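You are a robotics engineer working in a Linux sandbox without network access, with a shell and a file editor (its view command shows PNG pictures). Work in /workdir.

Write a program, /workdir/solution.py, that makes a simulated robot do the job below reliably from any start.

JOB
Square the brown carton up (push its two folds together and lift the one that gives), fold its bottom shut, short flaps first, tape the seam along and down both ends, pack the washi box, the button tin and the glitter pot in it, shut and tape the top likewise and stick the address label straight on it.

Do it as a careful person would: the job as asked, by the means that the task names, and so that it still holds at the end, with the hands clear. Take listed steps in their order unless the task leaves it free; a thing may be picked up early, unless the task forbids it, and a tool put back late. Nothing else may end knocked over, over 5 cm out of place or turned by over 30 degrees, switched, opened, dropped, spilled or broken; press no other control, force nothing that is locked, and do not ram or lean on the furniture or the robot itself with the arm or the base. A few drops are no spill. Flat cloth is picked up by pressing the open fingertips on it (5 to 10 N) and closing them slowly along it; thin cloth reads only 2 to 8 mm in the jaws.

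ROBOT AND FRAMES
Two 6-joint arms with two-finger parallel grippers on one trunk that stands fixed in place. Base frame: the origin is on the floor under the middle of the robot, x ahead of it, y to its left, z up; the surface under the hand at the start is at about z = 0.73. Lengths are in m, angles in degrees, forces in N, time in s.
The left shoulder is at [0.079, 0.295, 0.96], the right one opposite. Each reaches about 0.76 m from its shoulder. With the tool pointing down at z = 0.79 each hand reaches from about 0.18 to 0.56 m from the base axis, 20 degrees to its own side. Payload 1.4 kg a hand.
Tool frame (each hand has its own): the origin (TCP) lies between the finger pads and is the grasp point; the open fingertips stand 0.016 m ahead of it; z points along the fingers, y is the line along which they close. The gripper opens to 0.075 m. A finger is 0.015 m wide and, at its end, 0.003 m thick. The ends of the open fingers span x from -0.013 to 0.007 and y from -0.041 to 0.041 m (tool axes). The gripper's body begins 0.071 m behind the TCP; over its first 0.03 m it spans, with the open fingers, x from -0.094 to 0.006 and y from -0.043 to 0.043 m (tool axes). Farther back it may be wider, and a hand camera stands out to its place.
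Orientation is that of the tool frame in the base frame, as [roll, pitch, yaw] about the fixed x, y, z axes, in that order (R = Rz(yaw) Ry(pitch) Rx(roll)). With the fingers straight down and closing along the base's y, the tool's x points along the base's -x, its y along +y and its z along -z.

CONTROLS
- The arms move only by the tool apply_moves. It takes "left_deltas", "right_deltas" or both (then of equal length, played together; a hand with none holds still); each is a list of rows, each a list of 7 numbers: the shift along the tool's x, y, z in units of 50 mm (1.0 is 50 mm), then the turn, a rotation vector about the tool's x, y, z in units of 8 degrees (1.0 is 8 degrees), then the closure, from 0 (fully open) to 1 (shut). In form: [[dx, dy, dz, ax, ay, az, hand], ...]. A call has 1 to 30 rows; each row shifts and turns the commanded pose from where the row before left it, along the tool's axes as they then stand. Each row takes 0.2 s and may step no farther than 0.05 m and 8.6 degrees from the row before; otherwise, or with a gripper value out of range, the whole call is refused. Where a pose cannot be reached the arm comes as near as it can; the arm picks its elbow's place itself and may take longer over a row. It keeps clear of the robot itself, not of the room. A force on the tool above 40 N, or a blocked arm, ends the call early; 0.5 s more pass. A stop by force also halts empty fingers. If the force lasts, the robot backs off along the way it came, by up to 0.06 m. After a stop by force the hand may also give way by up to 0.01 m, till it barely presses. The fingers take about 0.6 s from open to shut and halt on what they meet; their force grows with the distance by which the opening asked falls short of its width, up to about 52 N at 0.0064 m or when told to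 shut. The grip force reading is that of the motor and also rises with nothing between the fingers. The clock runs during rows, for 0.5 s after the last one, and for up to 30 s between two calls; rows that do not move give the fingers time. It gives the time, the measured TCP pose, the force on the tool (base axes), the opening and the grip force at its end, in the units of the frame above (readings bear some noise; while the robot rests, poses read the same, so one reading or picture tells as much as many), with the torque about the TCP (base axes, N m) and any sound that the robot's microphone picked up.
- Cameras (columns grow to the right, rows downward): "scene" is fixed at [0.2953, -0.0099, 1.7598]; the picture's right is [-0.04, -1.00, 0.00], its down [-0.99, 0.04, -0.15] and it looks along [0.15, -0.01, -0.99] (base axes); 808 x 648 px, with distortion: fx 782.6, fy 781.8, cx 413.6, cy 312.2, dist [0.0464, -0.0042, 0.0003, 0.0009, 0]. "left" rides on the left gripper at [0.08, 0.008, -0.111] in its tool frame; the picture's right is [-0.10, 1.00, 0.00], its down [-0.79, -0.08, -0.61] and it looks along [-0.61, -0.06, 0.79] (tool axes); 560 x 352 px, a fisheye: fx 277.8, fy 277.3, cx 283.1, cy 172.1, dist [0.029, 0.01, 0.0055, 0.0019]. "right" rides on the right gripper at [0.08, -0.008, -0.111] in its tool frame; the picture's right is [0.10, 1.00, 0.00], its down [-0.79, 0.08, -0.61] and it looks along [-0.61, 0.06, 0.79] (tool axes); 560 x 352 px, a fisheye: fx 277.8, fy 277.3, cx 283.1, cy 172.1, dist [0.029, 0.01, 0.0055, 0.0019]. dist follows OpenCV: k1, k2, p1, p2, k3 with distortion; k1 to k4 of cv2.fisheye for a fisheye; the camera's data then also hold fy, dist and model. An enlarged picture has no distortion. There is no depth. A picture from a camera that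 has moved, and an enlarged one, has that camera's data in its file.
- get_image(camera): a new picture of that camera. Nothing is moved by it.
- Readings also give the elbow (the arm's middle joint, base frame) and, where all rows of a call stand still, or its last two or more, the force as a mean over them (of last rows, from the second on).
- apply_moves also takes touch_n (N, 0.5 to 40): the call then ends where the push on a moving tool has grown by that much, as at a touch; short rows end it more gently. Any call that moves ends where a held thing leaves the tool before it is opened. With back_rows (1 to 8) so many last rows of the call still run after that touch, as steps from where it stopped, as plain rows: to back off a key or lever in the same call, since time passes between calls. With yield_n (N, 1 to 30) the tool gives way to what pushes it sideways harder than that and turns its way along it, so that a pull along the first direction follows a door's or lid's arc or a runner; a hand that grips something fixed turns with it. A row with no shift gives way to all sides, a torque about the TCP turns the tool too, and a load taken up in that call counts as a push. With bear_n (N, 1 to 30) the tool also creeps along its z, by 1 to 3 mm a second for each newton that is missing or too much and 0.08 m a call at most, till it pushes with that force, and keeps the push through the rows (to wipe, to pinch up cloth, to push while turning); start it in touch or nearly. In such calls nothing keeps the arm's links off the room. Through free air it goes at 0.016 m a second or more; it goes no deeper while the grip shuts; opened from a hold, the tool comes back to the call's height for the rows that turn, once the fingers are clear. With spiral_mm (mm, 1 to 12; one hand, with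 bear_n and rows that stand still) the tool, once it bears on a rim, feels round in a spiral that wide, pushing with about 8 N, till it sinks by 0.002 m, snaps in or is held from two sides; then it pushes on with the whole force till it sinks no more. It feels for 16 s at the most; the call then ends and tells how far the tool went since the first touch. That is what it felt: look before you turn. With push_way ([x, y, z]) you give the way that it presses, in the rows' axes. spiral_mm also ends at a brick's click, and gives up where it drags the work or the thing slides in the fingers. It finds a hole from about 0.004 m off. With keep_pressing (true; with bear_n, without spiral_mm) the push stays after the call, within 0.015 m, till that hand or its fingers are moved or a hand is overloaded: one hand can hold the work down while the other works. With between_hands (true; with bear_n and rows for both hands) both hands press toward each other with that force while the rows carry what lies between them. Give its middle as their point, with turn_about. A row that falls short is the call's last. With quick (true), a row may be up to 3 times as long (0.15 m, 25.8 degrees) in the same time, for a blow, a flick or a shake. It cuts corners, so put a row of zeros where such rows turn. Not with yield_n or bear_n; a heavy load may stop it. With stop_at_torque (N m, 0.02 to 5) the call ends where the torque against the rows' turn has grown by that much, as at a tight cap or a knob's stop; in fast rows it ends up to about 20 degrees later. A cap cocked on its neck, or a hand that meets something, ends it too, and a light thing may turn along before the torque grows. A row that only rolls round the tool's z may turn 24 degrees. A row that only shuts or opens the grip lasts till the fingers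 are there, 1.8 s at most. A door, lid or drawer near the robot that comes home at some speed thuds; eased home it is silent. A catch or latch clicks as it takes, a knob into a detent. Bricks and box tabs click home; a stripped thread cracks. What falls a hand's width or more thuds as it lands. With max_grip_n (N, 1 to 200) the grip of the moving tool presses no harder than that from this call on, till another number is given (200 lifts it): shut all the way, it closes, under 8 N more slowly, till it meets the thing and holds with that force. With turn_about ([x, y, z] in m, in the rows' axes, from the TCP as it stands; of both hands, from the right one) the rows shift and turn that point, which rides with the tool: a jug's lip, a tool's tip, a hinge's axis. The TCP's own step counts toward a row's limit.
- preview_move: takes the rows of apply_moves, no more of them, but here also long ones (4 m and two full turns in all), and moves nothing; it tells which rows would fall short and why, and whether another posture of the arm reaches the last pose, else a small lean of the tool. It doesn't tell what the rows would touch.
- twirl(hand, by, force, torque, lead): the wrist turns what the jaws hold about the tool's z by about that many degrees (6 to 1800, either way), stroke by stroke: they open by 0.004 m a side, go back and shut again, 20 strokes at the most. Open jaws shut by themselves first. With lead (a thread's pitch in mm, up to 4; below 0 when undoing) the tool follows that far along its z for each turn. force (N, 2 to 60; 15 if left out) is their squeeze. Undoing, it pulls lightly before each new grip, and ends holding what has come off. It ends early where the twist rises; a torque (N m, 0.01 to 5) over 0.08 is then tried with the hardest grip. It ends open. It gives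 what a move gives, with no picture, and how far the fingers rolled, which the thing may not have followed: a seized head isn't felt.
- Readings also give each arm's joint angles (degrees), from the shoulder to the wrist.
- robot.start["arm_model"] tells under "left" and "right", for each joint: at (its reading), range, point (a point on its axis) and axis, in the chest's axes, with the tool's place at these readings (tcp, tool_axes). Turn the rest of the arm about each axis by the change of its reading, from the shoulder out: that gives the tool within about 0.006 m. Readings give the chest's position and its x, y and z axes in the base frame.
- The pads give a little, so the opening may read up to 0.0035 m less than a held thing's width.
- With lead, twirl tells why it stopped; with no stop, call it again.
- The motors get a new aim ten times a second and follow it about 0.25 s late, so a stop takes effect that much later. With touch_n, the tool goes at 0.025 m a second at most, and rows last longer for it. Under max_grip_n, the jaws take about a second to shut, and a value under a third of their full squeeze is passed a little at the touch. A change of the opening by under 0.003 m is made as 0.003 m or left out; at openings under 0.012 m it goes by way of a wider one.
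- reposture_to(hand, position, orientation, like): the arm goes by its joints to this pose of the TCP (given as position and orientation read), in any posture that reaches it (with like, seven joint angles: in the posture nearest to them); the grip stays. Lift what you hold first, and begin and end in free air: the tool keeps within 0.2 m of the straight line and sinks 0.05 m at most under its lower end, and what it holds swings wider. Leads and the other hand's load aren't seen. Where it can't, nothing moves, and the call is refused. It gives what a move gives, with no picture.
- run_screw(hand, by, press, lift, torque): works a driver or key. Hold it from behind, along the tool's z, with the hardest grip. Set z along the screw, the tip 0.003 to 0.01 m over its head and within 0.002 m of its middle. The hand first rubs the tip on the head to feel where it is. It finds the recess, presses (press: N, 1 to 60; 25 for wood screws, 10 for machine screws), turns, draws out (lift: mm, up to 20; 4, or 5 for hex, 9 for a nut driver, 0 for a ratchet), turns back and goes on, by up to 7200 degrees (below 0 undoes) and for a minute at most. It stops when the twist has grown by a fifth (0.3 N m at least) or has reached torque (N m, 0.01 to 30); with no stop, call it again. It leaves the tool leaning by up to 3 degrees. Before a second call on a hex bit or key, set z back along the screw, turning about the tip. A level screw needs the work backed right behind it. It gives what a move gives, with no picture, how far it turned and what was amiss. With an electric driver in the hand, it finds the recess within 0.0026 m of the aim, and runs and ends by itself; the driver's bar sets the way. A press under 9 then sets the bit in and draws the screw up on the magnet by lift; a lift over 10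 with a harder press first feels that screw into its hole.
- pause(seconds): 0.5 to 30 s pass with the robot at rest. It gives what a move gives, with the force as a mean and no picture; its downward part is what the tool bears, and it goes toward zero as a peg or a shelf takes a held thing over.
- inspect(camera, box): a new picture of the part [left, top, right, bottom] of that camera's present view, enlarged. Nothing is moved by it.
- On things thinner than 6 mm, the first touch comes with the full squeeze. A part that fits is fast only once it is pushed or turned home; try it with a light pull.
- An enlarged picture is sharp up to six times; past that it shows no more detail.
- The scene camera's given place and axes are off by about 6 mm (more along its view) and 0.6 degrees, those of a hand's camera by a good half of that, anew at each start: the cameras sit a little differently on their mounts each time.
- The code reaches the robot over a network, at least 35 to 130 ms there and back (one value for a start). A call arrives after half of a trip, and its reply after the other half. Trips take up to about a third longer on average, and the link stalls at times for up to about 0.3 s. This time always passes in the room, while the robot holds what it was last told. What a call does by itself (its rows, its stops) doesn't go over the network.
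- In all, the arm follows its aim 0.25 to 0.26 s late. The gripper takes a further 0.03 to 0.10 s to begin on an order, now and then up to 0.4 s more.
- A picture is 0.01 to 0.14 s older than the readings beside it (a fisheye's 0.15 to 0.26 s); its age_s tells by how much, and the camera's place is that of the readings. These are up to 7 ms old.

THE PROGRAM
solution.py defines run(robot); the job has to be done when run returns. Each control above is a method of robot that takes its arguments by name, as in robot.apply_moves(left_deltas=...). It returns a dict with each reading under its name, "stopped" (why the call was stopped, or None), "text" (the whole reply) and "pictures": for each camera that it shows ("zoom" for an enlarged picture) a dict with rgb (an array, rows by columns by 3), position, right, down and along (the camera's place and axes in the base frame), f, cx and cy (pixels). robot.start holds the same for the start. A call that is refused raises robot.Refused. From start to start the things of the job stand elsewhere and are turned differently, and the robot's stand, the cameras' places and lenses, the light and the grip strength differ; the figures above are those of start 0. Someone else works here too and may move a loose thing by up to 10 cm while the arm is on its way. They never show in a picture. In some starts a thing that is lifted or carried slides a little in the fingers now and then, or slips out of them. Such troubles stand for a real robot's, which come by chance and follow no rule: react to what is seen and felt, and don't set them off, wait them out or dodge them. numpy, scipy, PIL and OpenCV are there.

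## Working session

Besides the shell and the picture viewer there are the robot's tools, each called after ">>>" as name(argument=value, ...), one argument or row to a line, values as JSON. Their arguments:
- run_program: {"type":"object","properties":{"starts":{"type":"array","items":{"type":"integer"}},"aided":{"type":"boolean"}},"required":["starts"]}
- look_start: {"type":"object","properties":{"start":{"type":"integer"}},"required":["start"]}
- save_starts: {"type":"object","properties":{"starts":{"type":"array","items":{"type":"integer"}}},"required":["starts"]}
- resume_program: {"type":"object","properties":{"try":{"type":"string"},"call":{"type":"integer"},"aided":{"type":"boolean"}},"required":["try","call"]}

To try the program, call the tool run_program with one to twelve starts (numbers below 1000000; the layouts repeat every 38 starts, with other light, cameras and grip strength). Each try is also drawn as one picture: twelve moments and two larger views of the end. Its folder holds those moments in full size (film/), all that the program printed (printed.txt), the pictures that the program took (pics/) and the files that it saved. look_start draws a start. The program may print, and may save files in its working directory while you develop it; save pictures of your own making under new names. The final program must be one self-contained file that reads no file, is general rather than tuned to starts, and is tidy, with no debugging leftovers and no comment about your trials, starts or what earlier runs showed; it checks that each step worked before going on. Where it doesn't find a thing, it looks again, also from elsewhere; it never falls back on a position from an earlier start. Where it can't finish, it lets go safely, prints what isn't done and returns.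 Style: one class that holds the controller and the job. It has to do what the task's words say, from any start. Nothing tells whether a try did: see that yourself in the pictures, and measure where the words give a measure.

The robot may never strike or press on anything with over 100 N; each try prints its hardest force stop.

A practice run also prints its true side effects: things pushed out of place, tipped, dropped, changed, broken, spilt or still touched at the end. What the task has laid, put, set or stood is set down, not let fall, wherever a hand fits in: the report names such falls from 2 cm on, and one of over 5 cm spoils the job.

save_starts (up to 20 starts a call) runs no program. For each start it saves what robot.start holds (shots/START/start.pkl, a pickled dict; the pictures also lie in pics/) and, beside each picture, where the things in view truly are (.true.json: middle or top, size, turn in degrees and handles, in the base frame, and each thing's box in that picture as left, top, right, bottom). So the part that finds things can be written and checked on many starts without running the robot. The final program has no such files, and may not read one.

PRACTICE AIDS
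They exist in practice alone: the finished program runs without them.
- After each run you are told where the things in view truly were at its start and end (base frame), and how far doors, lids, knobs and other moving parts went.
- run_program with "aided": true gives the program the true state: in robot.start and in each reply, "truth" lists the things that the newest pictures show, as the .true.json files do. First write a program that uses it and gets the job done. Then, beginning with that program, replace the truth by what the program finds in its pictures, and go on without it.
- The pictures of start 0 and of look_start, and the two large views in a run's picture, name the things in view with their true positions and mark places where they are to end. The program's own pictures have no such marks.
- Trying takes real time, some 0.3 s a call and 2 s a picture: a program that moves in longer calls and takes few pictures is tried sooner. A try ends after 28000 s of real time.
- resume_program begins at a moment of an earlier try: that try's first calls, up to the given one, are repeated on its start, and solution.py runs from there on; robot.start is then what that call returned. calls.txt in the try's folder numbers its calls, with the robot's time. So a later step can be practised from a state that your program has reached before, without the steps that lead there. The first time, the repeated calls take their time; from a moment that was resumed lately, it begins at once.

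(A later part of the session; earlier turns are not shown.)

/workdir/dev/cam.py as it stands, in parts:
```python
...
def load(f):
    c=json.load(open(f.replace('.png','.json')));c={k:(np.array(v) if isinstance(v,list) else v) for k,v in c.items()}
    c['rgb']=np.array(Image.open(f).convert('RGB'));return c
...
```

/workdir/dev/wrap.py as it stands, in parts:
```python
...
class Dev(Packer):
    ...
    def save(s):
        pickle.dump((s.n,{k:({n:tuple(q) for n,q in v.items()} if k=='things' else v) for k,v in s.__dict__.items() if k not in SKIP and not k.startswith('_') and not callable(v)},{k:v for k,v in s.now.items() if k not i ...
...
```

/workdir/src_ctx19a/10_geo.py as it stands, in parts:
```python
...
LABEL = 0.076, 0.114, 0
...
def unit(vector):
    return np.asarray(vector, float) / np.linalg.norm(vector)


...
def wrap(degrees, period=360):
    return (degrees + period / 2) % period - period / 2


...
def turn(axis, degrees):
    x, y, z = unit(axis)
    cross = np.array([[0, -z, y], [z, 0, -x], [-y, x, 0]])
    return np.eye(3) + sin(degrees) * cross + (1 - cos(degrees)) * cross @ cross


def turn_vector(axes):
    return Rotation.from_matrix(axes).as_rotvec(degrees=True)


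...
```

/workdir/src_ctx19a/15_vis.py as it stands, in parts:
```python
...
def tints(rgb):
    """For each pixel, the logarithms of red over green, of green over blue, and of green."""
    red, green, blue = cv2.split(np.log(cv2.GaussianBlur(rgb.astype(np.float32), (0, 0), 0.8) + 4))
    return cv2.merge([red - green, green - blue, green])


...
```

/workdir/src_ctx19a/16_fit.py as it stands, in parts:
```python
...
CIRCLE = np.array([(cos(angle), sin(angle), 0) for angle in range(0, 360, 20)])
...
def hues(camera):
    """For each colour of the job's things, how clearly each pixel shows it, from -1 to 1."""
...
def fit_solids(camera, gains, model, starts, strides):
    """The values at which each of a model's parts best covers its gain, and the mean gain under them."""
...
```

>>> run_program(
  starts=[185,186,188,190,191,192,193,184],
  aided=true,
)

```text
start 185: the program ran to its end; ended at 57 s after 41 calls; force stops 0; side effects: swap label is still touched; picture: runs/135_start185/film.png
truly, at the start (base frame, m): brown carton middle [0.482, -0.089, 0.732], turned -76.0 degrees; washi box middle [0.673, 0.278, 0.75], turned 117.0 degrees; brown carton inside top [0.441, -0.099, 0.813], turned -76.0 degrees; button tin middle [0.622, 0.196, 0.752], turned 130.0 degrees; glitter pot middle [0.577, 0.274, 0.761], turned 120.0 degrees; address label middle [0.498, 0.177, 0.811], turned 120.0 degrees; label feeder middle [0.476, 0.164, 0.773], turned 120.0 degrees; brown carton left bottom flap middle [0.392, -0.081, 0.738], turned to 0.0 degrees (shut 90.0, open 0.0); brown carton front bottom flap middle [0.396, -0.111, 0.732], turned to 0.0 degrees (shut 90.0, open 0.0); brown carton left wall middle [0.474, -0.06, 0.738], turned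 to 2.0 degrees (shut 90.0, open 0.0); brown carton back bottom flap middle [0.436, -0.266, 0.741], turned to 0.0 degrees (shut 90.0, open 0.0); card mat middle [0.561, 0.213, 0.733], turned 120.0 degrees; brown carton back wall middle [0.522, -0.244, 0.741], turned to 178.0 degrees (shut 90.0, open 0.0); brown carton left top flap middle [0.556, -0.038, 0.738], turned to 0.0 degrees (shut 90.0, open 0.0); brown carton front top flap middle [0.568, -0.067, 0.732], turned to 0.0 degrees (shut 90.0, open 0.0); brown carton back top flap middle [0.608, -0.221, 0.741], turned to 0.0 degrees (shut 90.0, open 0.0)
truly, at the end (base frame, m): brown carton middle [0.482, -0.089, 0.732], turned -76.0 degrees; washi box middle [0.673, 0.277, 0.75], turned 117.0 degrees; brown carton inside top [0.441, -0.099, 0.813], turned -76.0 degrees; button tin middle [0.622, 0.196, 0.752], turned 130.0 degrees; glitter pot middle [0.577, 0.274, 0.761], turned 120.0 degrees; address label middle [0.45, -0.141, 0.842], turned -166.0 degrees; brown carton left bottom flap middle [0.392, -0.081, 0.738], turned to 0.0 degrees (shut 90.0, open 0.0); brown carton front bottom flap middle [0.396, -0.111, 0.732], turned to 0.0 degrees (shut 90.0, open 0.0); brown carton left wall middle [0.474, -0.06, 0.738], turned to 2.0 degrees (shut 90.0, open 0.0); brown carton left top flap middle [0.556, -0.038, 0.738], turned to 0.0 degrees (shut 90.0, open 0.0); brown carton back bottom flap middle [0.436, -0.266, 0.741], turned to 0.0 degrees (shut 90.0, open 0.0); brown carton front top flap middle [0.568, -0.067, 0.732], turned to 0.0 degrees (shut 90.0, open 0.0); brown carton back wall middle [0.522, -0.244, 0.741], turned to 178.0 degrees (shut 90.0, open 0.0); brown carton back top flap middle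 [0.608, -0.221, 0.741], turned to 0.0 degrees (shut 90.0, open 0.0); label feeder middle [0.476, 0.163, 0.773], turned 120.0 degrees; card mat middle [0.561, 0.213, 0.733], turned 120.0 degrees
truly, parts that move: brown carton left bottom flap turns from 90 (shut) to 0 (open) degrees: 0 at the start, 0 to 0 on the way, 0 at the end; brown carton front bottom flap turns from 90 (shut) to 0 (open) degrees: 0 at the start, 0 to 0 on the way, 0 at the end; brown carton left wall turns from 90 (shut) to 0 (open) degrees: 2 at the start, 2 to 2 on the way, 2 at the end; brown carton back bottom flap turns from 90 (shut) to 0 (open) degrees: 0 at the start, 0 to 0 on the way, 0 at the end; brown carton back wall turns from 90 (shut) to 0 (open) degrees: 178 at the start, 178 to 178 on the way, 178 at the end; brown carton left top flap turns from 90 (shut) to 0 (open) degrees: 0 at the start, 0 to 0 on the way, 0 at the end; brown carton front top flap turns from 90 (shut) to 0 (open) degrees: 0 at the start, 0 to 0 on the way, 0 at the end; brown carton back top flap turns from 90 (shut) to 0 (open) degrees: 0 at the start, 0 to 0 on the way, 0 at the end

start 186: the program ran to its end; ended at 59 s after 42 calls; force stops 0; side effects: swap label is still touched; picture: runs/135_start186/film.png
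truly, at the start (base frame, m): brown carton middle [0.463, -0.236, 0.732], turned -88.0 degrees; washi box middle [0.615, 0.149, 0.75], turned 87.0 degrees; brown carton inside top [0.421, -0.238, 0.813], turned -88.0 degrees; button tin middle [0.53, 0.104, 0.752], turned 100.0 degrees; glitter pot middle [0.53, 0.194, 0.761], turned 90.0 degrees; address label middle [0.413, 0.15, 0.811], turned 90.0 degrees; label feeder middle [0.387, 0.15, 0.773], turned 90.0 degrees; brown carton left bottom flap middle [0.377, -0.209, 0.738], turned to 0.0 degrees (shut 90.0, open 0.0); brown carton front bottom flap middle [0.375, -0.239, 0.732], turned to 0.0 degrees (shut 90.0, open 0.0); brown carton left wall middle [0.462, -0.206, 0.738], turned to 2.0 degrees (shut 90.0, open 0.0); card mat middle [0.485, 0.149, 0.733], turned 90.0 degrees; brown carton left top flap middle [0.547, -0.203, 0.738], turned to 0.0 degrees (shut 90.0, open 0.0); brown carton back bottom flap middle [0.38, -0.399, 0.741], turned to 0.0 degrees (shut 90.0, open 0.0); brown carton front top flap middle [0.552, -0.233, 0.732], turned to 0.0 degrees (shut 90.0, open 0.0); brown carton back wall middle [0.469, -0.396, 0.741], turned to 178.0 degrees (shut 90.0, open 0.0); brown carton back top flap middle [0.558, -0.393, 0.741], turned to 0.0 degrees (shut 90.0, open 0.0)
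truly, at the end (base frame, m): brown carton middle [0.463, -0.236, 0.732], turned -88.0 degrees; washi box middle [0.615, 0.149, 0.75], turned 87.0 degrees; brown carton inside top [0.421, -0.238, 0.813], turned -88.0 degrees; button tin middle [0.53, 0.104, 0.752], turned 100.0 degrees; glitter pot middle [0.531, 0.194, 0.761], turned 90.0 degrees; address label middle [0.432, -0.337, 0.846], turned 14.0 degrees; brown carton back bottom flap middle [0.38, -0.399, 0.741], turned to 0.0 degrees (shut 90.0, open 0.0); brown carton back wall middle [0.469, -0.396, 0.741], turned to 178.0 degrees (shut 90.0, open 0.0); brown carton right bottom flap middle [0.385, -0.429, 0.735], turned to -0.0 degrees (shut 90.0, open 0.0); brown carton back top flap middle [0.558, -0.393, 0.741], turned to 0.0 degrees (shut 90.0, open 0.0); brown carton front bottom flap middle [0.375, -0.239, 0.732], turned to 0.0 degrees (shut 90.0, open 0.0); brown carton left bottom flap middle [0.377, -0.209, 0.738], turned to 0.0 degrees (shut 90.0, open 0.0); brown carton left wall middle [0.462, -0.206, 0.738], turned to 2.0 degrees (shut 90.0, open 0.0); brown carton front top flap middle [0.552, -0.233, 0.732], turned to 0.0 degrees (shut 90.0, open 0.0); brown carton left top flap middle [0.547, -0.203, 0.738], turned to 0.0 degrees (shut 90.0, open 0.0); red tape gun middle [0.494, -0.596, 0.759], turned -9.0 degrees
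truly, parts that move: brown carton left bottom flap turns from 90 (shut) to 0 (open) degrees: 0 at the start, 0 to 0 on the way, 0 at the end; brown carton front bottom flap turns from 90 (shut) to 0 (open) degrees: 0 at the start, 0 to 0 on the way, 0 at the end; brown carton left wall turns from 90 (shut) to 0 (open) degrees: 2 at the start, 2 to 2 on the way, 2 at the end; brown carton left top flap turns from 90 (shut) to 0 (open) degrees: 0 at the start, 0 to 0 on the way, 0 at the end; brown carton back bottom flap turns from 90 (shut) to 0 (open) degrees: 0 at the start, 0 to 0 on the way, 0 at the end; brown carton front top flap turns from 90 (shut) to 0 (open) degrees: 0 at the start, 0 to 0 on the way, 0 at the end; brown carton back wall turns from 90 (shut) to 0 (open) degrees: 178 at the start, 178 to 178 on the way, 178 at the end; brown carton back top flap turns from 90 (shut) to 0 (open) degrees: 0 at the start, 0 to 0 on the way, 0 at the end

start 188: the program ran to its end; ended at 53 s after 41 calls; force stops 0; side effects: swap label is still touched; picture: runs/135_start188/film.png
truly, at the start (base frame, m): washi box middle [0.34, 0.211, 0.75], turned -95.0 degrees; brown carton inside top [0.392, -0.038, 0.813], turned -89.0 degrees; button tin middle [0.427, 0.253, 0.752], turned -82.0 degrees; glitter pot middle [0.424, 0.163, 0.761], turned -92.0 degrees; address label middle [0.542, 0.204, 0.811], turned -92.0 degrees; brown carton left bottom flap middle [0.349, -0.008, 0.738], turned to 0.0 degrees (shut 90.0, open 0.0); brown carton front bottom flap middle [0.345, -0.038, 0.732], turned to 0.0 degrees (shut 90.0, open 0.0); brown carton left wall middle [0.434, -0.007, 0.738], turned to 2.0 degrees (shut 90.0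, open 0.0); brown carton back bottom flap middle [0.347, -0.198, 0.741], turned to 0.0 degrees (shut 90.0, open 0.0); brown carton back wall middle [0.436, -0.197, 0.741], turned to 178.0 degrees (shut 90.0, open 0.0); brown carton left top flap middle [0.519, -0.006, 0.738], turned to 0.0 degrees (shut 90.0, open 0.0); brown carton front top flap middle [0.523, -0.036, 0.732], turned to 0.0 degrees (shut 90.0, open 0.0); card mat middle [0.47, 0.206, 0.733], turned -92.0 degrees; brown carton back top flap middle [0.525, -0.196, 0.741], turned to 0.0 degrees (shut 90.0, open 0.0); label feeder middle [0.568, 0.203, 0.773], turned -92.0 degrees; carton leaflet middle [0.696, -0.146, 0.863], turned -84.0 degrees
truly, at the end (base frame, m): washi box middle [0.341, 0.211, 0.75], turned -95.0 degrees; brown carton inside top [0.392, -0.038, 0.813], turned -89.0 degrees; button tin middle [0.427, 0.253, 0.752], turned -82.0 degrees; glitter pot middle [0.428, 0.161, 0.761], turned -91.0 degrees; address label middle [0.394, -0.173, 0.844], turned -151.0 degrees; brown carton back bottom flap middle [0.347, -0.198, 0.741], turned to 0.0 degrees (shut 90.0, open 0.0); brown carton back wall middle [0.436, -0.197, 0.741], turned to 178.0 degrees (shut 90.0, open 0.0); brown carton front bottom flap middle [0.345, -0.038, 0.732], turned to 0.0 degrees (shut 90.0, open 0.0); brown carton left bottom flap middle [0.349, -0.008, 0.738], turned to 0.0 degrees (shut 90.0, open 0.0); brown carton left wall middle [0.434, -0.007, 0.738], turned to 2.0 degrees (shut 90.0, open 0.0); brown carton back top flap middle [0.525, -0.196, 0.741], turned to 0.0 degrees (shut 90.0, open 0.0); brown carton front top flap middle [0.523, -0.036, 0.732], turned to 0.0 degrees (shut 90.0, open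 0.0); brown carton left top flap middle [0.519, -0.006, 0.738], turned to 0.0 degrees (shut 90.0, open 0.0); carton leaflet middle [0.696, -0.146, 0.863], turned -84.0 degrees; red tape gun middle [0.444, -0.468, 0.759], turned -3.0 degrees; card mat middle [0.47, 0.206, 0.733], turned -92.0 degrees
truly, parts that move: brown carton left bottom flap turns from 90 (shut) to 0 (open) degrees: 0 at the start, 0 to 0 on the way, 0 at the end; brown carton front bottom flap turns from 90 (shut) to 0 (open) degrees: 0 at the start, 0 to 0 on the way, 0 at the end; brown carton left wall turns from 90 (shut) to 0 (open) degrees: 2 at the start, 2 to 2 on the way, 2 at the end; brown carton back bottom flap turns from 90 (shut) to 0 (open) degrees: 0 at the start, 0 to 0 on the way, 0 at the end; brown carton back wall turns from 90 (shut) to 0 (open) degrees: 178 at the start, 178 to 178 on the way, 178 at the end; brown carton left top flap turns from 90 (shut) to 0 (open) degrees: 0 at the start, 0 to 0 on the way, 0 at the end; brown carton front top flap turns from 90 (shut) to 0 (open) degrees: 0 at the start, 0 to 0 on the way, 0 at the end; brown carton back top flap turns from 90 (shut) to 0 (open) degrees: 0 at the start, 0 to 0 on the way, 0 at the end

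start 190: the program ran to its end; ended at 54 s after 41 calls; force stops 0; side effects: swap label is still touched; picture: runs/135_start190/film.png
truly, at the start (base frame, m): washi box middle [0.386, 0.161, 0.75], turned -55.0 degrees; brown carton inside top [0.43, -0.075, 0.813], turned -83.0 degrees; button tin middle [0.425, 0.249, 0.752], turned -42.0 degrees; glitter pot middle [0.481, 0.178, 0.761], turned -52.0 degrees; address label middle [0.546, 0.285, 0.811], turned -52.0 degrees; brown carton left bottom flap middle [0.384, -0.05, 0.738], turned to 0.0 degrees (shut 90.0, open 0.0); brown carton front bottom flap middle [0.384, -0.081, 0.732], turned to 0.0 degrees (shut 90.0, open 0.0); brown carton left wall middle [0.468, -0.039, 0.738], turned to 2.0 degrees (shut 90.0, open 0.0); brown carton back bottom flap middle [0.404, -0.239, 0.741], turned to 0.0 degrees (shut 90.0, open 0.0); brown carton back wall middle [0.493, -0.228, 0.741], turned to 178.0 degrees (shut 90.0, open 0.0); card mat middle [0.489, 0.241, 0.733], turned -52.0 degrees; brown carton left top flap middle [0.553, -0.029, 0.738], turned to 0.0 degrees (shut 90.0, open 0.0); brown carton front top flap middle [0.56, -0.058, 0.732], turned to 0.0 degrees (shut 90.0, open 0.0); label feeder middle [0.566, 0.301, 0.773], turned -52.0 degrees; brown carton back top flap middle [0.581, -0.217, 0.741], turned to 0.0 degrees (shut 90.0, open 0.0)
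truly, at the end (base frame, m): brown carton middle [0.472, -0.069, 0.732], turned -83.0 degrees; washi box middle [0.386, 0.162, 0.75], turned -55.0 degrees; brown carton inside top [0.43, -0.075, 0.813], turned -83.0 degrees; button tin middle [0.426, 0.249, 0.752], turned -42.0 degrees; glitter pot middle [0.481, 0.178, 0.761], turned -52.0 degrees; address label middle [0.422, -0.179, 0.85], turned -151.0 degrees; brown carton front bottom flap middle [0.384, -0.081, 0.732], turned to 0.0 degrees (shut 90.0, open 0.0); brown carton left bottom flap middle [0.384, -0.05, 0.738], turned to 0.0 degrees (shut 90.0, open 0.0); brown carton left wall middle [0.468, -0.039, 0.738], turned to 2.0 degrees (shut 90.0, open 0.0); brown carton back bottom flap middle [0.404, -0.239, 0.741], turned to 0.0 degrees (shut 90.0, open 0.0); brown carton back wall middle [0.493, -0.228, 0.741], turned to 178.0 degrees (shut 90.0, open 0.0); brown carton front top flap middle [0.56, -0.058, 0.732], turned to 0.0 degrees (shut 90.0, open 0.0); brown carton left top flap middle [0.553, -0.029, 0.738], turned to 0.0 degrees (shut 90.0, open 0.0); brown carton back top flap middle [0.581, -0.217, 0.741], turned to 0.0 degrees (shut 90.0, open 0.0); carton leaflet middle [0.795, -0.099, 0.863], turned -90.0 degrees; card mat middle [0.489, 0.241, 0.733], turned -52.0 degrees
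truly, parts that move: brown carton left bottom flap turns from 90 (shut) to 0 (open) degrees: 0 at the start, 0 to 0 on the way, 0 at the end; brown carton front bottom flap turns from 90 (shut) to 0 (open) degrees: 0 at the start, 0 to 0 on the way, 0 at the end; brown carton left wall turns from 90 (shut) to 0 (open) degrees: 2 at the start, 2 to 2 on the way, 2 at the end; brown carton back bottom flap turns from 90 (shut) to 0 (open) degrees: 0 at the start, 0 to 0 on the way, 0 at the end; brown carton back wall turns from 90 (shut) to 0 (open) degrees: 178 at the start, 178 to 178 on the way, 178 at the end; brown carton left top flap turns from 90 (shut) to 0 (open) degrees: 0 at the start, 0 to 0 on the way, 0 at the end; brown carton front top flap turns from 90 (shut) to 0 (open) degrees: 0 at the start, 0 to 0 on the way, 0 at the end; brown carton back top flap turns from 90 (shut) to 0 (open) degrees: 0 at the start, 0 to 0 on the way, 0 at the end

start 191: the program ran to its end; ended at 62 s after 42 calls; force stops 0; side effects: swap label is still touched; picture: runs/135_start191/film.png
truly, at the start (base frame, m): brown carton middle [0.34, -0.097, 0.732], turned -87.0 degrees; washi box middle [0.506, 0.155, 0.75], turned 65.0 degrees; brown carton inside top [0.298, -0.1, 0.813], turned -87.0 degrees; button tin middle [0.411, 0.145, 0.752], turned 78.0 degrees; glitter pot middle [0.444, 0.228, 0.761], turned 68.0 degrees; address label middle [0.319, 0.23, 0.811], turned 68.0 degrees; label feeder middle [0.295, 0.24, 0.773], turned 68.0 degrees; brown carton left bottom flap middle [0.253, -0.072, 0.738], turned to 0.0 degrees (shut 90.0, open 0.0); brown carton left wall middle [0.338, -0.067, 0.738], turned to 2.0 degrees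 (shut 90.0, open 0.0); brown carton front bottom flap middle [0.251, -0.103, 0.732], turned to 0.0 degrees (shut 90.0, open 0.0); card mat middle [0.386, 0.203, 0.733], turned 68.0 degrees; brown carton left top flap middle [0.423, -0.062, 0.738], turned to 0.0 degrees (shut 90.0, open 0.0); brown carton front top flap middle [0.429, -0.092, 0.732], turned to 0.0 degrees (shut 90.0, open 0.0); brown carton back bottom flap middle [0.261, -0.262, 0.741], turned to 0.0 degrees (shut 90.0, open 0.0); brown carton back wall middle [0.35, -0.257, 0.741], turned to 178.0 degrees (shut 90.0, open 0.0); brown carton right bottom flap middle [0.267, -0.292, 0.735], turned to -0.0 degrees (shut 90.0, open 0.0)
truly, at the end (base frame, m): brown carton middle [0.34, -0.097, 0.732], turned -87.0 degrees; washi box middle [0.506, 0.155, 0.75], turned 65.0 degrees; brown carton inside top [0.298, -0.1, 0.813], turned -87.0 degrees; button tin middle [0.411, 0.145, 0.752], turned 78.0 degrees; glitter pot middle [0.445, 0.228, 0.761], turned 68.0 degrees; address label middle [0.395, -0.244, 0.85], turned -9.0 degrees; brown carton back wall middle [0.35, -0.257, 0.741], turned to 178.0 degrees (shut 90.0, open 0.0); brown carton right wall middle [0.351, -0.287, 0.735], turned to 2.0 degrees (shut 90.0, open 0.0); brown carton back top flap middle [0.438, -0.252, 0.741], turned to 0.0 degrees (shut 90.0, open 0.0); brown carton right top flap middle [0.436, -0.282, 0.735], turned to -0.0 degrees (shut 90.0, open 0.0); brown carton back bottom flap middle [0.261, -0.262, 0.741], turned to 0.0 degrees (shut 90.0, open 0.0); brown carton right bottom flap middle [0.267, -0.292, 0.735], turned to -0.0 degrees (shut 90.0, open 0.0); brown carton front top flap middle [0.429, -0.092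, 0.732], turned to 0.0 degrees (shut 90.0, open 0.0); red tape gun middle [0.384, -0.507, 0.759], turned -26.0 degrees; brown carton left wall middle [0.338, -0.067, 0.738], turned to 2.0 degrees (shut 90.0, open 0.0); brown carton front bottom flap middle [0.251, -0.103, 0.732], turned to 0.0 degrees (shut 90.0, open 0.0)
truly, parts that move: brown carton left bottom flap turns from 90 (shut) to 0 (open) degrees: 0 at the start, 0 to 0 on the way, 0 at the end; brown carton left wall turns from 90 (shut) to 0 (open) degrees: 2 at the start, 2 to 2 on the way, 2 at the end; brown carton front bottom flap turns from 90 (shut) to 0 (open) degrees: 0 at the start, 0 to 0 on the way, 0 at the end; brown carton left top flap turns from 90 (shut) to 0 (open) degrees: 0 at the start, 0 to 0 on the way, 0 at the end; brown carton front top flap turns from 90 (shut) to 0 (open) degrees: 0 at the start, 0 to 0 on the way, 0 at the end; brown carton back bottom flap turns from 90 (shut) to 0 (open) degrees: 0 at the start, 0 to 0 on the way, 0 at the end; brown carton back wall turns from 90 (shut) to 0 (open) degrees: 178 at the start, 178 to 178 on the way, 178 at the end; brown carton right bottom flap turns from 90 (shut) to 0 (open) degrees: -0 at the start, -0 to -0 on the way, -0 at the end

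start 192: the program ran to its end; ended at 55 s after 40 calls; force stops 0; side effects: swap label is still touched; picture: runs/135_start192/film.png
truly, at the start (base frame, m): washi box middle [0.45, 0.092, 0.75], turned -80.0 degrees; brown carton inside top [0.459, -0.191, 0.813], turned -79.0 degrees; button tin middle [0.523, 0.155, 0.752], turned -67.0 degrees; glitter pot middle [0.543, 0.067, 0.761], turned -77.0 degrees; address label middle [0.647, 0.137, 0.811], turned -77.0 degrees; brown carton left bottom flap middle [0.411, -0.169, 0.738], turned to 0.0 degrees (shut 90.0, open 0.0); brown carton front bottom flap middle [0.413, -0.2, 0.732], turned to 0.0 degrees (shut 90.0, open 0.0); brown carton left wall middle [0.494, -0.153, 0.738], turned to 2.0 degrees (shut 90.0, open 0.0); brown carton back bottom flap middle [0.444, -0.357, 0.741], turned to 0.0 degrees (shut 90.0, open 0.0); brown carton left top flap middle [0.578, -0.136, 0.738], turned to 0.0 degrees (shut 90.0, open 0.0); brown carton front top flap middle [0.587, -0.165, 0.732], turned to 0.0 degrees (shut 90.0, open 0.0); brown carton back wall middle [0.531, -0.339, 0.741], turned to 178.0 degrees (shut 90.0, open 0.0); card mat middle [0.577, 0.121, 0.733], turned -77.0 degrees
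truly, at the end (base frame, m): brown carton middle [0.5, -0.182, 0.732], turned -79.0 degrees; washi box middle [0.45, 0.092, 0.75], turned -80.0 degrees; brown carton inside top [0.459, -0.191, 0.813], turned -79.0 degrees; button tin middle [0.523, 0.155, 0.752], turned -67.0 degrees; glitter pot middle [0.544, 0.067, 0.761], turned -77.0 degrees; address label middle [0.439, -0.266, 0.838], turned -153.0 degrees; brown carton front bottom flap middle [0.413, -0.2, 0.732], turned to 0.0 degrees (shut 90.0, open 0.0); brown carton left bottom flap middle [0.411, -0.169, 0.738], turned to 0.0 degrees (shut 90.0, open 0.0); brown carton left wall middle [0.494, -0.153, 0.738], turned to 2.0 degrees (shut 90.0, open 0.0); brown carton back bottom flap middle [0.444, -0.357, 0.741], turned to 0.0 degrees (shut 90.0, open 0.0); brown carton back wall middle [0.531, -0.339, 0.741], turned to 178.0 degrees (shut 90.0, open 0.0); brown carton left top flap middle [0.578, -0.136, 0.738], turned to 0.0 degrees (shut 90.0, open 0.0); brown carton front top flap middle [0.587, -0.165, 0.732], turned to 0.0 degrees (shut 90.0, open 0.0); brown carton back top flap middle [0.618, -0.322, 0.741], turned to 0.0 degrees (shut 90.0, open 0.0); card mat middle [0.577, 0.121, 0.733], turned -77.0 degrees; carton leaflet middle [0.828, -0.27, 0.863], turned -90.0 degrees
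truly, parts that move: brown carton left bottom flap turns from 90 (shut) to 0 (open) degrees: 0 at the start, 0 to 0 on the way, 0 at the end; brown carton front bottom flap turns from 90 (shut) to 0 (open) degrees: 0 at the start, 0 to 0 on the way, 0 at the end; brown carton left wall turns from 90 (shut) to 0 (open) degrees: 2 at the start, 2 to 2 on the way, 2 at the end; brown carton back bottom flap turns from 90 (shut) to 0 (open) degrees: 0 at the start, 0 to 0 on the way, 0 at the end; brown carton left top flap turns from 90 (shut) to 0 (open) degrees: 0 at the start, 0 to 0 on the way, 0 at the end; brown carton front top flap turns from 90 (shut) to 0 (open) degrees: 0 at the start, 0 to 0 on the way, 0 at the end; brown carton back wall turns from 90 (shut) to 0 (open) degrees: 178 at the start, 178 to 178 on the way, 178 at the end; brown carton back top flap turns from 90 (shut) to 0 (open) degrees: 0 at the start, 0 to 0 on the way, 0 at the end

start 193: the program ran to its end; ended at 56 s after 40 calls; force stops 0; side effects: swap label is still touched; picture: runs/135_start193/film.png
truly, at the start (base frame, m): brown carton middle [0.478, -0.199, 0.732], turned -78.0 degrees; washi box middle [0.681, 0.235, 0.75], turned 132.0 degrees; brown carton inside top [0.437, -0.208, 0.813], turned -78.0 degrees; button tin middle [0.653, 0.143, 0.752], turned 145.0 degrees; glitter pot middle [0.589, 0.206, 0.761], turned 135.0 degrees; address label middle [0.539, 0.091, 0.811], turned 135.0 degrees; brown carton left bottom flap middle [0.388, -0.188, 0.738], turned to 0.0 degrees (shut 90.0, open 0.0); brown carton front bottom flap middle [0.391, -0.218, 0.732], turned to 0.0 degrees (shut 90.0, open 0.0); brown carton left wall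 middle [0.471, -0.17, 0.738], turned to 2.0 degrees (shut 90.0, open 0.0); brown carton back bottom flap middle [0.425, -0.375, 0.741], turned to 0.0 degrees (shut 90.0, open 0.0); brown carton left top flap middle [0.554, -0.152, 0.738], turned to 0.0 degrees (shut 90.0, open 0.0); label feeder middle [0.521, 0.073, 0.773], turned 135.0 degrees; brown carton front top flap middle [0.565, -0.18, 0.732], turned to 0.0 degrees (shut 90.0, open 0.0); brown carton back wall middle [0.512, -0.356, 0.741], turned to 178.0 degrees (shut 90.0, open 0.0); brown carton back top flap middle [0.599, -0.337, 0.741], turned to 0.0 degrees (shut 90.0, open 0.0); card mat middle [0.59, 0.143, 0.733], turned 135.0 degrees
truly, at the end (base frame, m): brown carton middle [0.478, -0.199, 0.732], turned -78.0 degrees; washi box middle [0.681, 0.235, 0.75], turned 132.0 degrees; brown carton inside top [0.437, -0.208, 0.813], turned -78.0 degrees; button tin middle [0.653, 0.143, 0.752], turned 145.0 degrees; glitter pot middle [0.589, 0.206, 0.761], turned 135.0 degrees; address label middle [0.435, -0.208, 0.836], turned 180.0 degrees; brown carton left bottom flap middle [0.388, -0.188, 0.738], turned to 0.0 degrees (shut 90.0, open 0.0); brown carton left wall middle [0.471, -0.17, 0.738], turned to 2.0 degrees (shut 90.0, open 0.0); brown carton front bottom flap middle [0.391, -0.218, 0.732], turned to 0.0 degrees (shut 90.0, open 0.0); brown carton left top flap middle [0.554, -0.152, 0.738], turned to 0.0 degrees (shut 90.0, open 0.0); brown carton front top flap middle [0.565, -0.18, 0.732], turned to 0.0 degrees (shut 90.0, open 0.0); brown carton back bottom flap middle [0.425, -0.375, 0.741], turned to 0.0 degrees (shut 90.0, open 0.0); brown carton back wall middle [0.512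, -0.356, 0.741], turned to 178.0 degrees (shut 90.0, open 0.0); label feeder middle [0.521, 0.073, 0.773], turned 135.0 degrees; brown carton back top flap middle [0.599, -0.337, 0.741], turned to 0.0 degrees (shut 90.0, open 0.0); card mat middle [0.59, 0.142, 0.733], turned 135.0 degrees
truly, parts that move: brown carton left bottom flap turns from 90 (shut) to 0 (open) degrees: 0 at the start, 0 to 0 on the way, 0 at the end; brown carton front bottom flap turns from 90 (shut) to 0 (open) degrees: 0 at the start, 0 to 0 on the way, 0 at the end; brown carton left wall turns from 90 (shut) to 0 (open) degrees: 2 at the start, 2 to 2 on the way, 2 at the end; brown carton back bottom flap turns from 90 (shut) to 0 (open) degrees: 0 at the start, 0 to 0 on the way, 0 at the end; brown carton left top flap turns from 90 (shut) to 0 (open) degrees: 0 at the start, 0 to 0 on the way, 0 at the end; brown carton front top flap turns from 90 (shut) to 0 (open) degrees: 0 at the start, 0 to 0 on the way, 0 at the end; brown carton back wall turns from 90 (shut) to 0 (open) degrees: 178 at the start, 178 to 178 on the way, 178 at the end; brown carton back top flap turns from 90 (shut) to 0 (open) degrees: 0 at the start, 0 to 0 on the way, 0 at the end

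start 184: the program ran to its end; ended at 52 s after 40 calls; force stops 0; side effects: swap label is still touched; picture: runs/135_start184/film.png
truly, at the start (base frame, m): brown carton middle [0.434, -0.145, 0.732], turned -90.0 degrees; washi box middle [0.524, 0.319, 0.75], turned -168.0 degrees; brown carton inside top [0.391, -0.145, 0.813], turned -90.0 degrees; button tin middle [0.589, 0.249, 0.752], turned -155.0 degrees; glitter pot middle [0.503, 0.225, 0.761], turned -165.0 degrees; address label middle [0.577, 0.124, 0.811], turned -165.0 degrees; brown carton left bottom flap middle [0.349, -0.115, 0.738], turned to 0.0 degrees (shut 90.0, open 0.0); brown carton front bottom flap middle [0.345, -0.145, 0.732], turned to 0.0 degrees (shut 90.0, open 0.0); brown carton left wall middle [0.434, -0.115, 0.738], turned to 2.0 degrees (shut 90.0, open 0.0); brown carton back bottom flap middle [0.345, -0.305, 0.741], turned to 0.0 degrees (shut 90.0, open 0.0); brown carton back wall middle [0.434, -0.305, 0.741], turned to 178.0 degrees (shut 90.0, open 0.0); brown carton left top flap middle [0.518, -0.115, 0.738], turned to 0.0 degrees (shut 90.0, open 0.0); brown carton front top flap middle [0.522, -0.145, 0.732], turned to 0.0 degrees (shut 90.0, open 0.0); label feeder middle [0.584, 0.099, 0.773], turned -165.0 degrees; card mat middle [0.558, 0.193, 0.733], turned -165.0 degrees; brown carton back top flap middle [0.522, -0.305, 0.741], turned to 0.0 degrees (shut 90.0, open 0.0)
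truly, at the end (base frame, m): brown carton middle [0.434, -0.145, 0.732], turned -90.0 degrees; washi box middle [0.526, 0.316, 0.75], turned -168.0 degrees; brown carton inside top [0.391, -0.145, 0.813], turned -90.0 degrees; button tin middle [0.591, 0.246, 0.752], turned -155.0 degrees; glitter pot middle [0.505, 0.222, 0.761], turned -165.0 degrees; address label middle [0.463, -0.194, 0.865], turned -177.0 degrees; brown carton left wall middle [0.434, -0.115, 0.738], turned to 2.0 degrees (shut 90.0, open 0.0); brown carton left top flap middle [0.518, -0.115, 0.738], turned to 0.0 degrees (shut 90.0, open 0.0); brown carton front top flap middle [0.522, -0.145, 0.732], turned to 0.0 degrees (shut 90.0, open 0.0); brown carton left bottom flap middle [0.349, -0.115, 0.738], turned to 0.0 degrees (shut 90.0, open 0.0); brown carton front bottom flap middle [0.345, -0.145, 0.732], turned to 0.0 degrees (shut 90.0, open 0.0); brown carton back wall middle [0.434, -0.305, 0.741], turned to 178.0 degrees (shut 90.0, open 0.0); brown carton back top flap middle [0.522, -0.305, 0.741], turned to 0.0 degrees (shut 90.0, open 0.0); brown carton back bottom flap middle [0.345, -0.305, 0.741], turned to 0.0 degrees (shut 90.0, open 0.0); label feeder middle [0.585, 0.096, 0.773], turned -165.0 degrees; carton leaflet middle [0.728, -0.22, 0.863], turned -90.0 degrees
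truly, parts that move: brown carton left bottom flap turns from 90 (shut) to 0 (open) degrees: 0 at the start, 0 to 0 on the way, 0 at the end; brown carton front bottom flap turns from 90 (shut) to 0 (open) degrees: 0 at the start, 0 to 0 on the way, 0 at the end; brown carton left wall turns from 90 (shut) to 0 (open) degrees: 2 at the start, 2 to 2 on the way, 2 at the end; brown carton back bottom flap turns from 90 (shut) to 0 (open) degrees: 0 at the start, 0 to 0 on the way, 0 at the end; brown carton back wall turns from 90 (shut) to 0 (open) degrees: 178 at the start, 178 to 178 on the way, 178 at the end; brown carton left top flap turns from 90 (shut) to 0 (open) degrees: 0 at the start, 0 to 0 on the way, 0 at the end; brown carton front top flap turns from 90 (shut) to 0 (open) degrees: 0 at the start, 0 to 0 on the way, 0 at the end; brown carton back top flap turns from 90 (shut) to 0 (open) degrees: 0 at the start, 0 to 0 on the way, 0 at the end
```

```bash
cd /workdir && mkdir -p data/hover && for d in runs/135_*; do cp $d/hover.pkl data/hover/$(basename $d).pkl; done; cat > tmp/h1.py <<'P'
import glob,pickle
from PIL import Image
exec(''.join(open(f).read() for f in sorted(glob.glob('/workdir/src/1*.py'))))
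np.set_printoptions(precision=3,suppress=True);W=Image.new('RGB',(1280,544))
for i,f in enumerate(sorted(glob.glob('/workdir/data/hover/*'))):
    D=pickle.load(open(f,'rb'))
    for d in (D[0],D[3]):
        t=d['t'];F=turn(Z,d['yaw']);p,R=d['pose']
        print(f[-7:-4],d['way'],d['k'],'c',np.round((t['centre']-d['middle'])@F*1000),'tip',np.round((p+0.016*R[:,2]-d['middle'])@F*1000),'yaw',round(wrap(t['yaw']-d['yaw'])),t.get('tilt'),'hand',np.round(turn_vector(R@d['goal'][1].T)@F),'eye',np.round(unit(d['c']['position']-d['middle'])@F,2))
    W.paste(Image.fromarray(D[0]['c']['rgb']).resize((320,272)),(i%4*320,i//4*272))
print(t);W.save('/workdir/tmp/m.png')
P
python3 tmp/h1.py | sed 's/np.int64//g; s/  */ /g'
```

```text
184 ('left', 20, 0, 20, 1) 1 c [12. 33. 63.] tip [ 5. -25. 63.] yaw 1 28 hand [ 0. 1. -0.] eye [0.25 0.12 0.96]
184 ('left', 20, 0, 20, 1) 2 c [ 8. 25. 34.] tip [ 6. -30. 40.] yaw 3 32 hand [ 1. 0. -0.] eye [0.25 0.12 0.96]
185 ('left', 60, 16, 50, 1) 1 c [-13. -2. 23.] tip [ 14. -29. 62.] yaw 14 35 hand [0. 0. 0.] eye [ 0.09 -0.31 0.95]
185 ('left', 60, 16, 50, 1) 2 c [-16. -9. 11.] tip [ 13. -33. 51.] yaw 14 38 hand [ 2. 1. -0.] eye [ 0.09 -0.31 0.95]
186 ('right', -80, 0, 20, -1) 1 c [ 9. 2. 36.] tip [-18. -30. 60.] yaw -4 31 hand [-0. -0. -0.] eye [-0.15 0.07 0.99]
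186 ('right', -80, 0, 20, -1) 2 c [ 13. -10. 15.] tip [-15. -40. 42.] yaw -6 35 hand [-1. -1. -1.] eye [-0.15 0.07 0.99]
188 ('left', 10, 0, 20, -1) 1 c [ 3. 8. 28.] tip [ 3. -25. 61.] yaw -1 31 hand [ 0. -0. 0.] eye [0.28 0.01 0.96]
188 ('left', 10, 0, 20, -1) 2 c [ 3. 4. 13.] tip [ 5. -26. 47.] yaw -1 35 hand [ 1. 0. -1.] eye [0.28 0.01 0.96]
190 ('left', 0, 0, 20, -1) 1 c [12. 13. 39.] tip [ -0. -23. 61.] yaw -1 30 hand [ 0. -0. -0.] eye [ 0.09 -0.14 0.99]
190 ('left', 0, 0, 20, -1) 2 c [10. 7. 19.] tip [ 1. -27. 45.] yaw -1 33 hand [ 1. 1. -1.] eye [ 0.09 -0.14 0.99]
191 ('right', -40, 0, 20, -1) 1 c [-7. 8. 42.] tip [-10. -28. 61.] yaw 1 31 hand [-0. -0. -0.] eye [-0.35 -0.63 0.69]
191 ('right', -40, 0, 20, -1) 2 c [-4. -1. 19.] tip [ -8. -35. 41.] yaw 1 36 hand [-0. -1. -1.] eye [-0.35 -0.63 0.69]
192 ('left', 0, 0, 20, -1) 1 c [-0. 6. 27.] tip [ 0. -22. 61.] yaw -1 32 hand [ 0. -0. -0.] eye [ 0.11 -0.04 0.99]
192 ('left', 0, 0, 20, -1) 2 c [-1. -2. 7.] tip [ 2. -27. 44.] yaw -3 36 hand [ 1. 1. -1.] eye [ 0.11 -0.04 0.99]
193 ('left', 40, 0, 50, 1) 1 c [ 4. 14. 25.] tip [ 12. -27. 61.] yaw -1 34 hand [ 0. 0. -0.] eye [0.23 0.17 0.96]
193 ('left', 40, 0, 50, 1) 2 c [-1. 5. 5.] tip [ 11. -32. 44.] yaw 0 38 hand [2. 0. 0.] eye [0.23 0.17 0.96]
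{'name': 'address label', 'centre': [0.435, -0.208, 0.836], 'size': [0.076, 0.114, 0.0], 'yaw': 180.0, 'tilt': 38, 'foot_top_z': [0.802, 0.87]}
```

View /workdir/tmp/m.png

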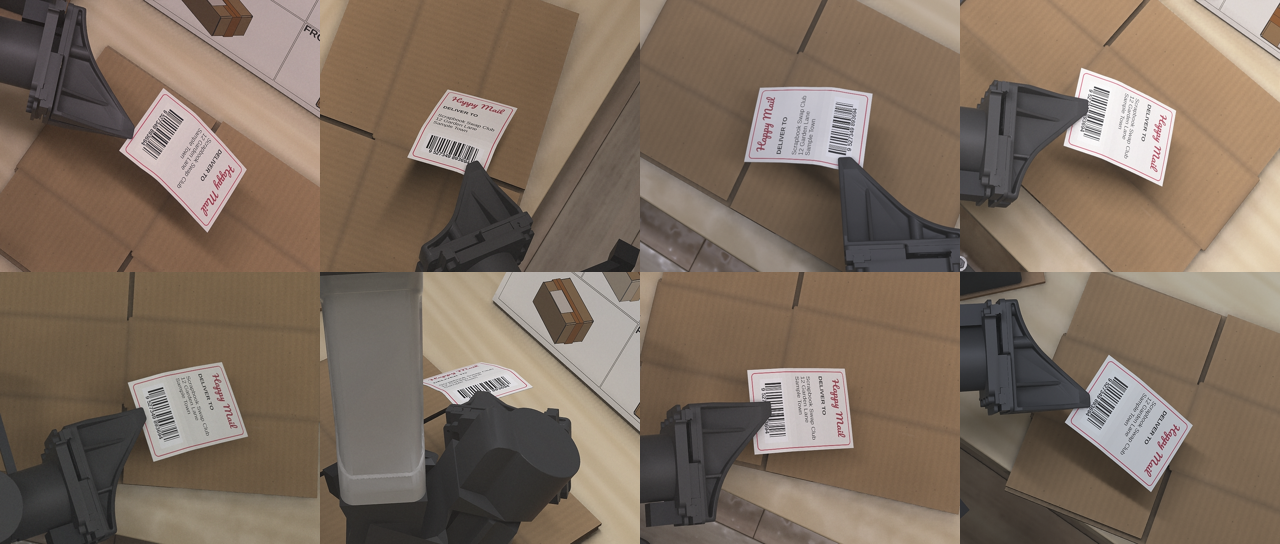

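```bash
cd /workdir && export OMP_NUM_THREADS=1 && grep -n "def hues" -A32 src/16_fit.py; grep -n "def render" -A10 src/16_fit.py;  grep -n "def fit_solids" -A12 src/16_fit.py; grep -n "def climb" -A16 src/16_fit.py
```

```text
162:def hues(camera):
163-    """For each colour of the job's things, how clearly each pixel shows it, from -1 to 1."""
164-    red, yellow, light = cv2.split(camera['tints'])
165-    grey, bright = above(-red - yellow, 0.1, 0.06), above(cv2.morphologyEx(light, cv2.MORPH_CLOSE, np.ones((5, 5))), -0.45, 0.2)
166-    return {'washi box': above(np.minimum(yellow - 2 * red, yellow), np.interp(light, [-1.5, -0.5], [0.15, 0.09]), 0.05),
167-            'button tin': above(-red, 0.27, 0.1),
168-            'glitter pot': above(np.minimum(red - yellow, -1.3 * yellow), 0.35, 0.15),
169-            'red': above(np.minimum(red - yellow, 1.5 * red + yellow), 0.2, 0.1),
170-            'orange': above(np.minimum(yellow, 2 * red), 0.16, 0.07),
171-            'brown': above(red + yellow, 0.09, 0.05),
172-            'grey': grey, 'white': np.minimum(grey, bright), 'dark': np.minimum(grey, -bright),
173-            'glare': np.minimum(above(-red - yellow, 0, 0.05), above(light, 0, 0.1)),
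174-            'hidden': 0.45 * np.minimum(above(-red - yellow, -0.05, 0.06), above(-light, 0.9, 0.3)) - 0.55}
175-
176-
177-def spots(camera, gain, width, near, reach):
178-    """The few points, level with a point and within reach of it, round which the gain is highest."""
179-    points, count = near + grid(*[np.arange(-reach, reach, 0.004)] * 2, 0), int(width / 0.004)
180-    mean = ndimage.gaussian_filter(np.nan_to_num(sample(camera, gain, points), nan=-1), count / 3, mode='constant', cval=-1)
181-    peaks = mean == ndimage.maximum_filter(mean, count)
182-    return points[peaks][np.argsort(-mean[peaks])[:4]]
183-
184-
185-def fit_solids(camera, gains, model, starts, strides):
186-    """The values at which each of a model's parts best covers its gain, and the mean gain under them."""
187-    def score(values):
188-        image = render(camera, model(*values))
189-        return sum(np.vdot(gain, image == number) for number, gain in enumerate(gains, 1))
190-
191-    values = climb(score, [climb(score, starts, strides)], np.array(strides) / 3)
192-    return values, score(values) / (np.count_nonzero(render(camera, model(*values))) + 50)
193-
194-
38:def render(camera, parts):
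39-    """An image that shows convex parts, each given by its corners, as their numbers from 1 on."""
40-    image = np.zeros(camera['tints'].shape[:2], np.uint8)
41-    pixels = np.int32(16 * project(camera, np.vstack(parts)))
42-    for number, corners in enumerate(np.split(pixels, np.cumsum([len(part) for part in parts[:-1]], dtype=int)), 1):
43-        cv2.fillConvexPoly(image, cv2.convexHull(corners), number, shift=4)
44-    return image
45-
46-
47-def above(values, level, width):
48-    """1 where values lie well above a level, -1 where they lie well below it."""
185:def fit_solids(camera, gains, model, starts, strides):
186-    """The values at which each of a model's parts best covers its gain, and the mean gain under them."""
187-    def score(values):
188-        image = render(camera, model(*values))
189-        return sum(np.vdot(gain, image == number) for number, gain in enumerate(gains, 1))
190-
191-    values = climb(score, [climb(score, starts, strides)], np.array(strides) / 3)
192-    return values, score(values) / (np.count_nonzero(render(camera, model(*values))) + 50)
193-
194-
195-def fit_thing(camera, name, near, reach, inside=False):
196-    """One of the goods as a block, or None where the picture does not show it within reach of a point.
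197-
52:def climb(score, starts, strides):
53-    """The values of the highest score, sought from the best of some starts."""
54-    simplex = max(starts, key=score) + np.vstack([np.zeros(len(strides)), np.diag(strides)])
55-    return optimize.minimize(lambda trial: -score(trial), simplex[0], method='Nelder-Mead',
56-                             options={'initial_simplex': simplex, 'maxfev': 20 * len(strides)}).x
57-
58-
59-def card_scorer(camera, factor, masked, model):
60-    """A function that tells how well a model of panels agrees with a picture in colour, shading and edges.
61-
62-    The colour counts neither in deep shadow nor on the masked parts of the room, which are as brown as card."""
63-    def edges(axis):
64-        slope = np.diff(cv2.GaussianBlur(light, (0, 0), 0.7), axis=axis)
65-        return 6 / factor * (cv2.GaussianBlur(np.tanh(abs(slope) / 0.06), (0, 0), 1) - 0.2)
66-
67-    def score(values):
68-        parts = model(*values)
```

```bash
cd /workdir && export OMP_NUM_THREADS=1 && cat > tmp/h2.py <<'P'
import glob,pickle,sys
exec(''.join(open(f).read() for f in sorted(glob.glob('/workdir/src/1*.py'))))
np.set_printoptions(precision=3,suppress=True)
def fit_held_label(camera, pinch, yaw):
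    def model(x, y, yaw, z, droop):
        spine = np.cumsum([0 * Z] + [LABEL[1] / 3 * turn(X, -droop - by) @ Y for by in (-15, 0, 5)], axis=0)
        spine -= spine[1:3].mean(axis=0)
        return [[x, y, z] + np.vstack([spine[i:i + 2] + side * LABEL[0] / 2 * X for side in (1, -1)]) @ turn(Z, yaw).T for i in range(3)]
    seen = hues(camera)
    white = cv2.morphologyEx(seen['white'], cv2.MORPH_CLOSE, np.ones((9, 9)))
    near = pinch + turn(Z, yaw) @ [0, 0.035, -0.026]
    starts = [(*(near + shift)[:2], yaw + by, near[2], 35) for shift in (0, *0.015 * CIRCLE[::3]) for by in (-10, 0, 10)]
    gains=[np.maximum(white, seen['hidden'])] * 3
    v, share = fit_solids(camera, gains, model, starts, (0.006, 0.006, 5, 0.01, 5))
    return np.array([v[0],v[1],v[3]]),v[2],v[4],share
E=[]
for i,f in enumerate(sorted(glob.glob('/workdir/data/hover/*'))):
    D=pickle.load(open(f,'rb'))
    for d in D:
        t=d['t'];F=turn(Z,d['yaw']);p,R=d['pose'];c=dict(d['c'],tints=tints(d['c']['rgb'])-d['wood'])
        m,y,dr,q=fit_held_label(c,p+0.016*R[:,2],D[0]['yaw'])
        print(f[-7:-4],np.round((m-t['centre'])@F*1000),round(wrap(y-t['yaw']),1),round(dr),round(q,2),end=' | ')
    print()
P
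python3 tmp/h2.py | sed 's/  */ /g'
```

```text
184 [-10. -6. -16.] -2.0 22 0.9 | 184 [ -9. -4. -12.] -1.6 23 0.87 | 184 [ -8. -7. -15.] -2.4 22 0.91 | 184 [ -8. -6. -15.] -3.1 27 0.88 | 
185 [ 0. 6. -7.] -3.1 32 0.8 | 185 [ -0. 13. -26.] -5.8 30 0.84 | 185 [2. 3. 3.] -1.1 33 0.76 | 185 [ 0. 8. -13.] -3.9 35 0.81 | 
186 [-4. -3. 6.] 3.0 22 0.81 | 186 [ -0. -6. -19.] 5.8 18 0.85 | 186 [ 4. -6. -30.] 5.3 16 0.84 | 186 [ 1. -5. -22.] 6.6 27 0.85 | 
188 [5. 6. 6.] -0.6 31 0.92 | 188 [ 7. 5. 10.] -0.3 30 0.92 | 188 [ 6. 7. 11.] -0.4 31 0.91 | 188 [ 8. 6. 16.] -0.7 35 0.91 | 
190 [ 0. 6. -9.] -1.9 27 0.96 | 190 [ 1. 5. -4.] -2.0 27 0.96 | 190 [ 0. 6. -6.] -2.2 27 0.96 | 190 [ 1. 5. -3.] -1.6 32 0.95 | 
191 [ 14. 21. -16.] 2.7 29 0.79 | 191 [-30. 16. -58.] -29.8 -37 0.89 | 191 [ 10. 21. -13.] 2.6 29 0.79 | 191 [10. 12. -8.] 2.6 34 0.74 | 
192 [ 3. 3. 12.] -0.1 32 0.89 | 192 [ 4. 2. 11.] 0.5 31 0.89 | 192 [4. 3. 9.] -0.2 32 0.89 | 192 [ 4. 4. 12.] 1.0 36 0.88 | 
193 [ 3. 7. 17.] 1.9 34 0.95 | 193 [ 4. 8. 20.] 1.4 34 0.95 | 193 [ 4. 9. 25.] 1.6 33 0.95 | 193 [ 4. 7. 17.] 1.3 37 0.95 | 
```

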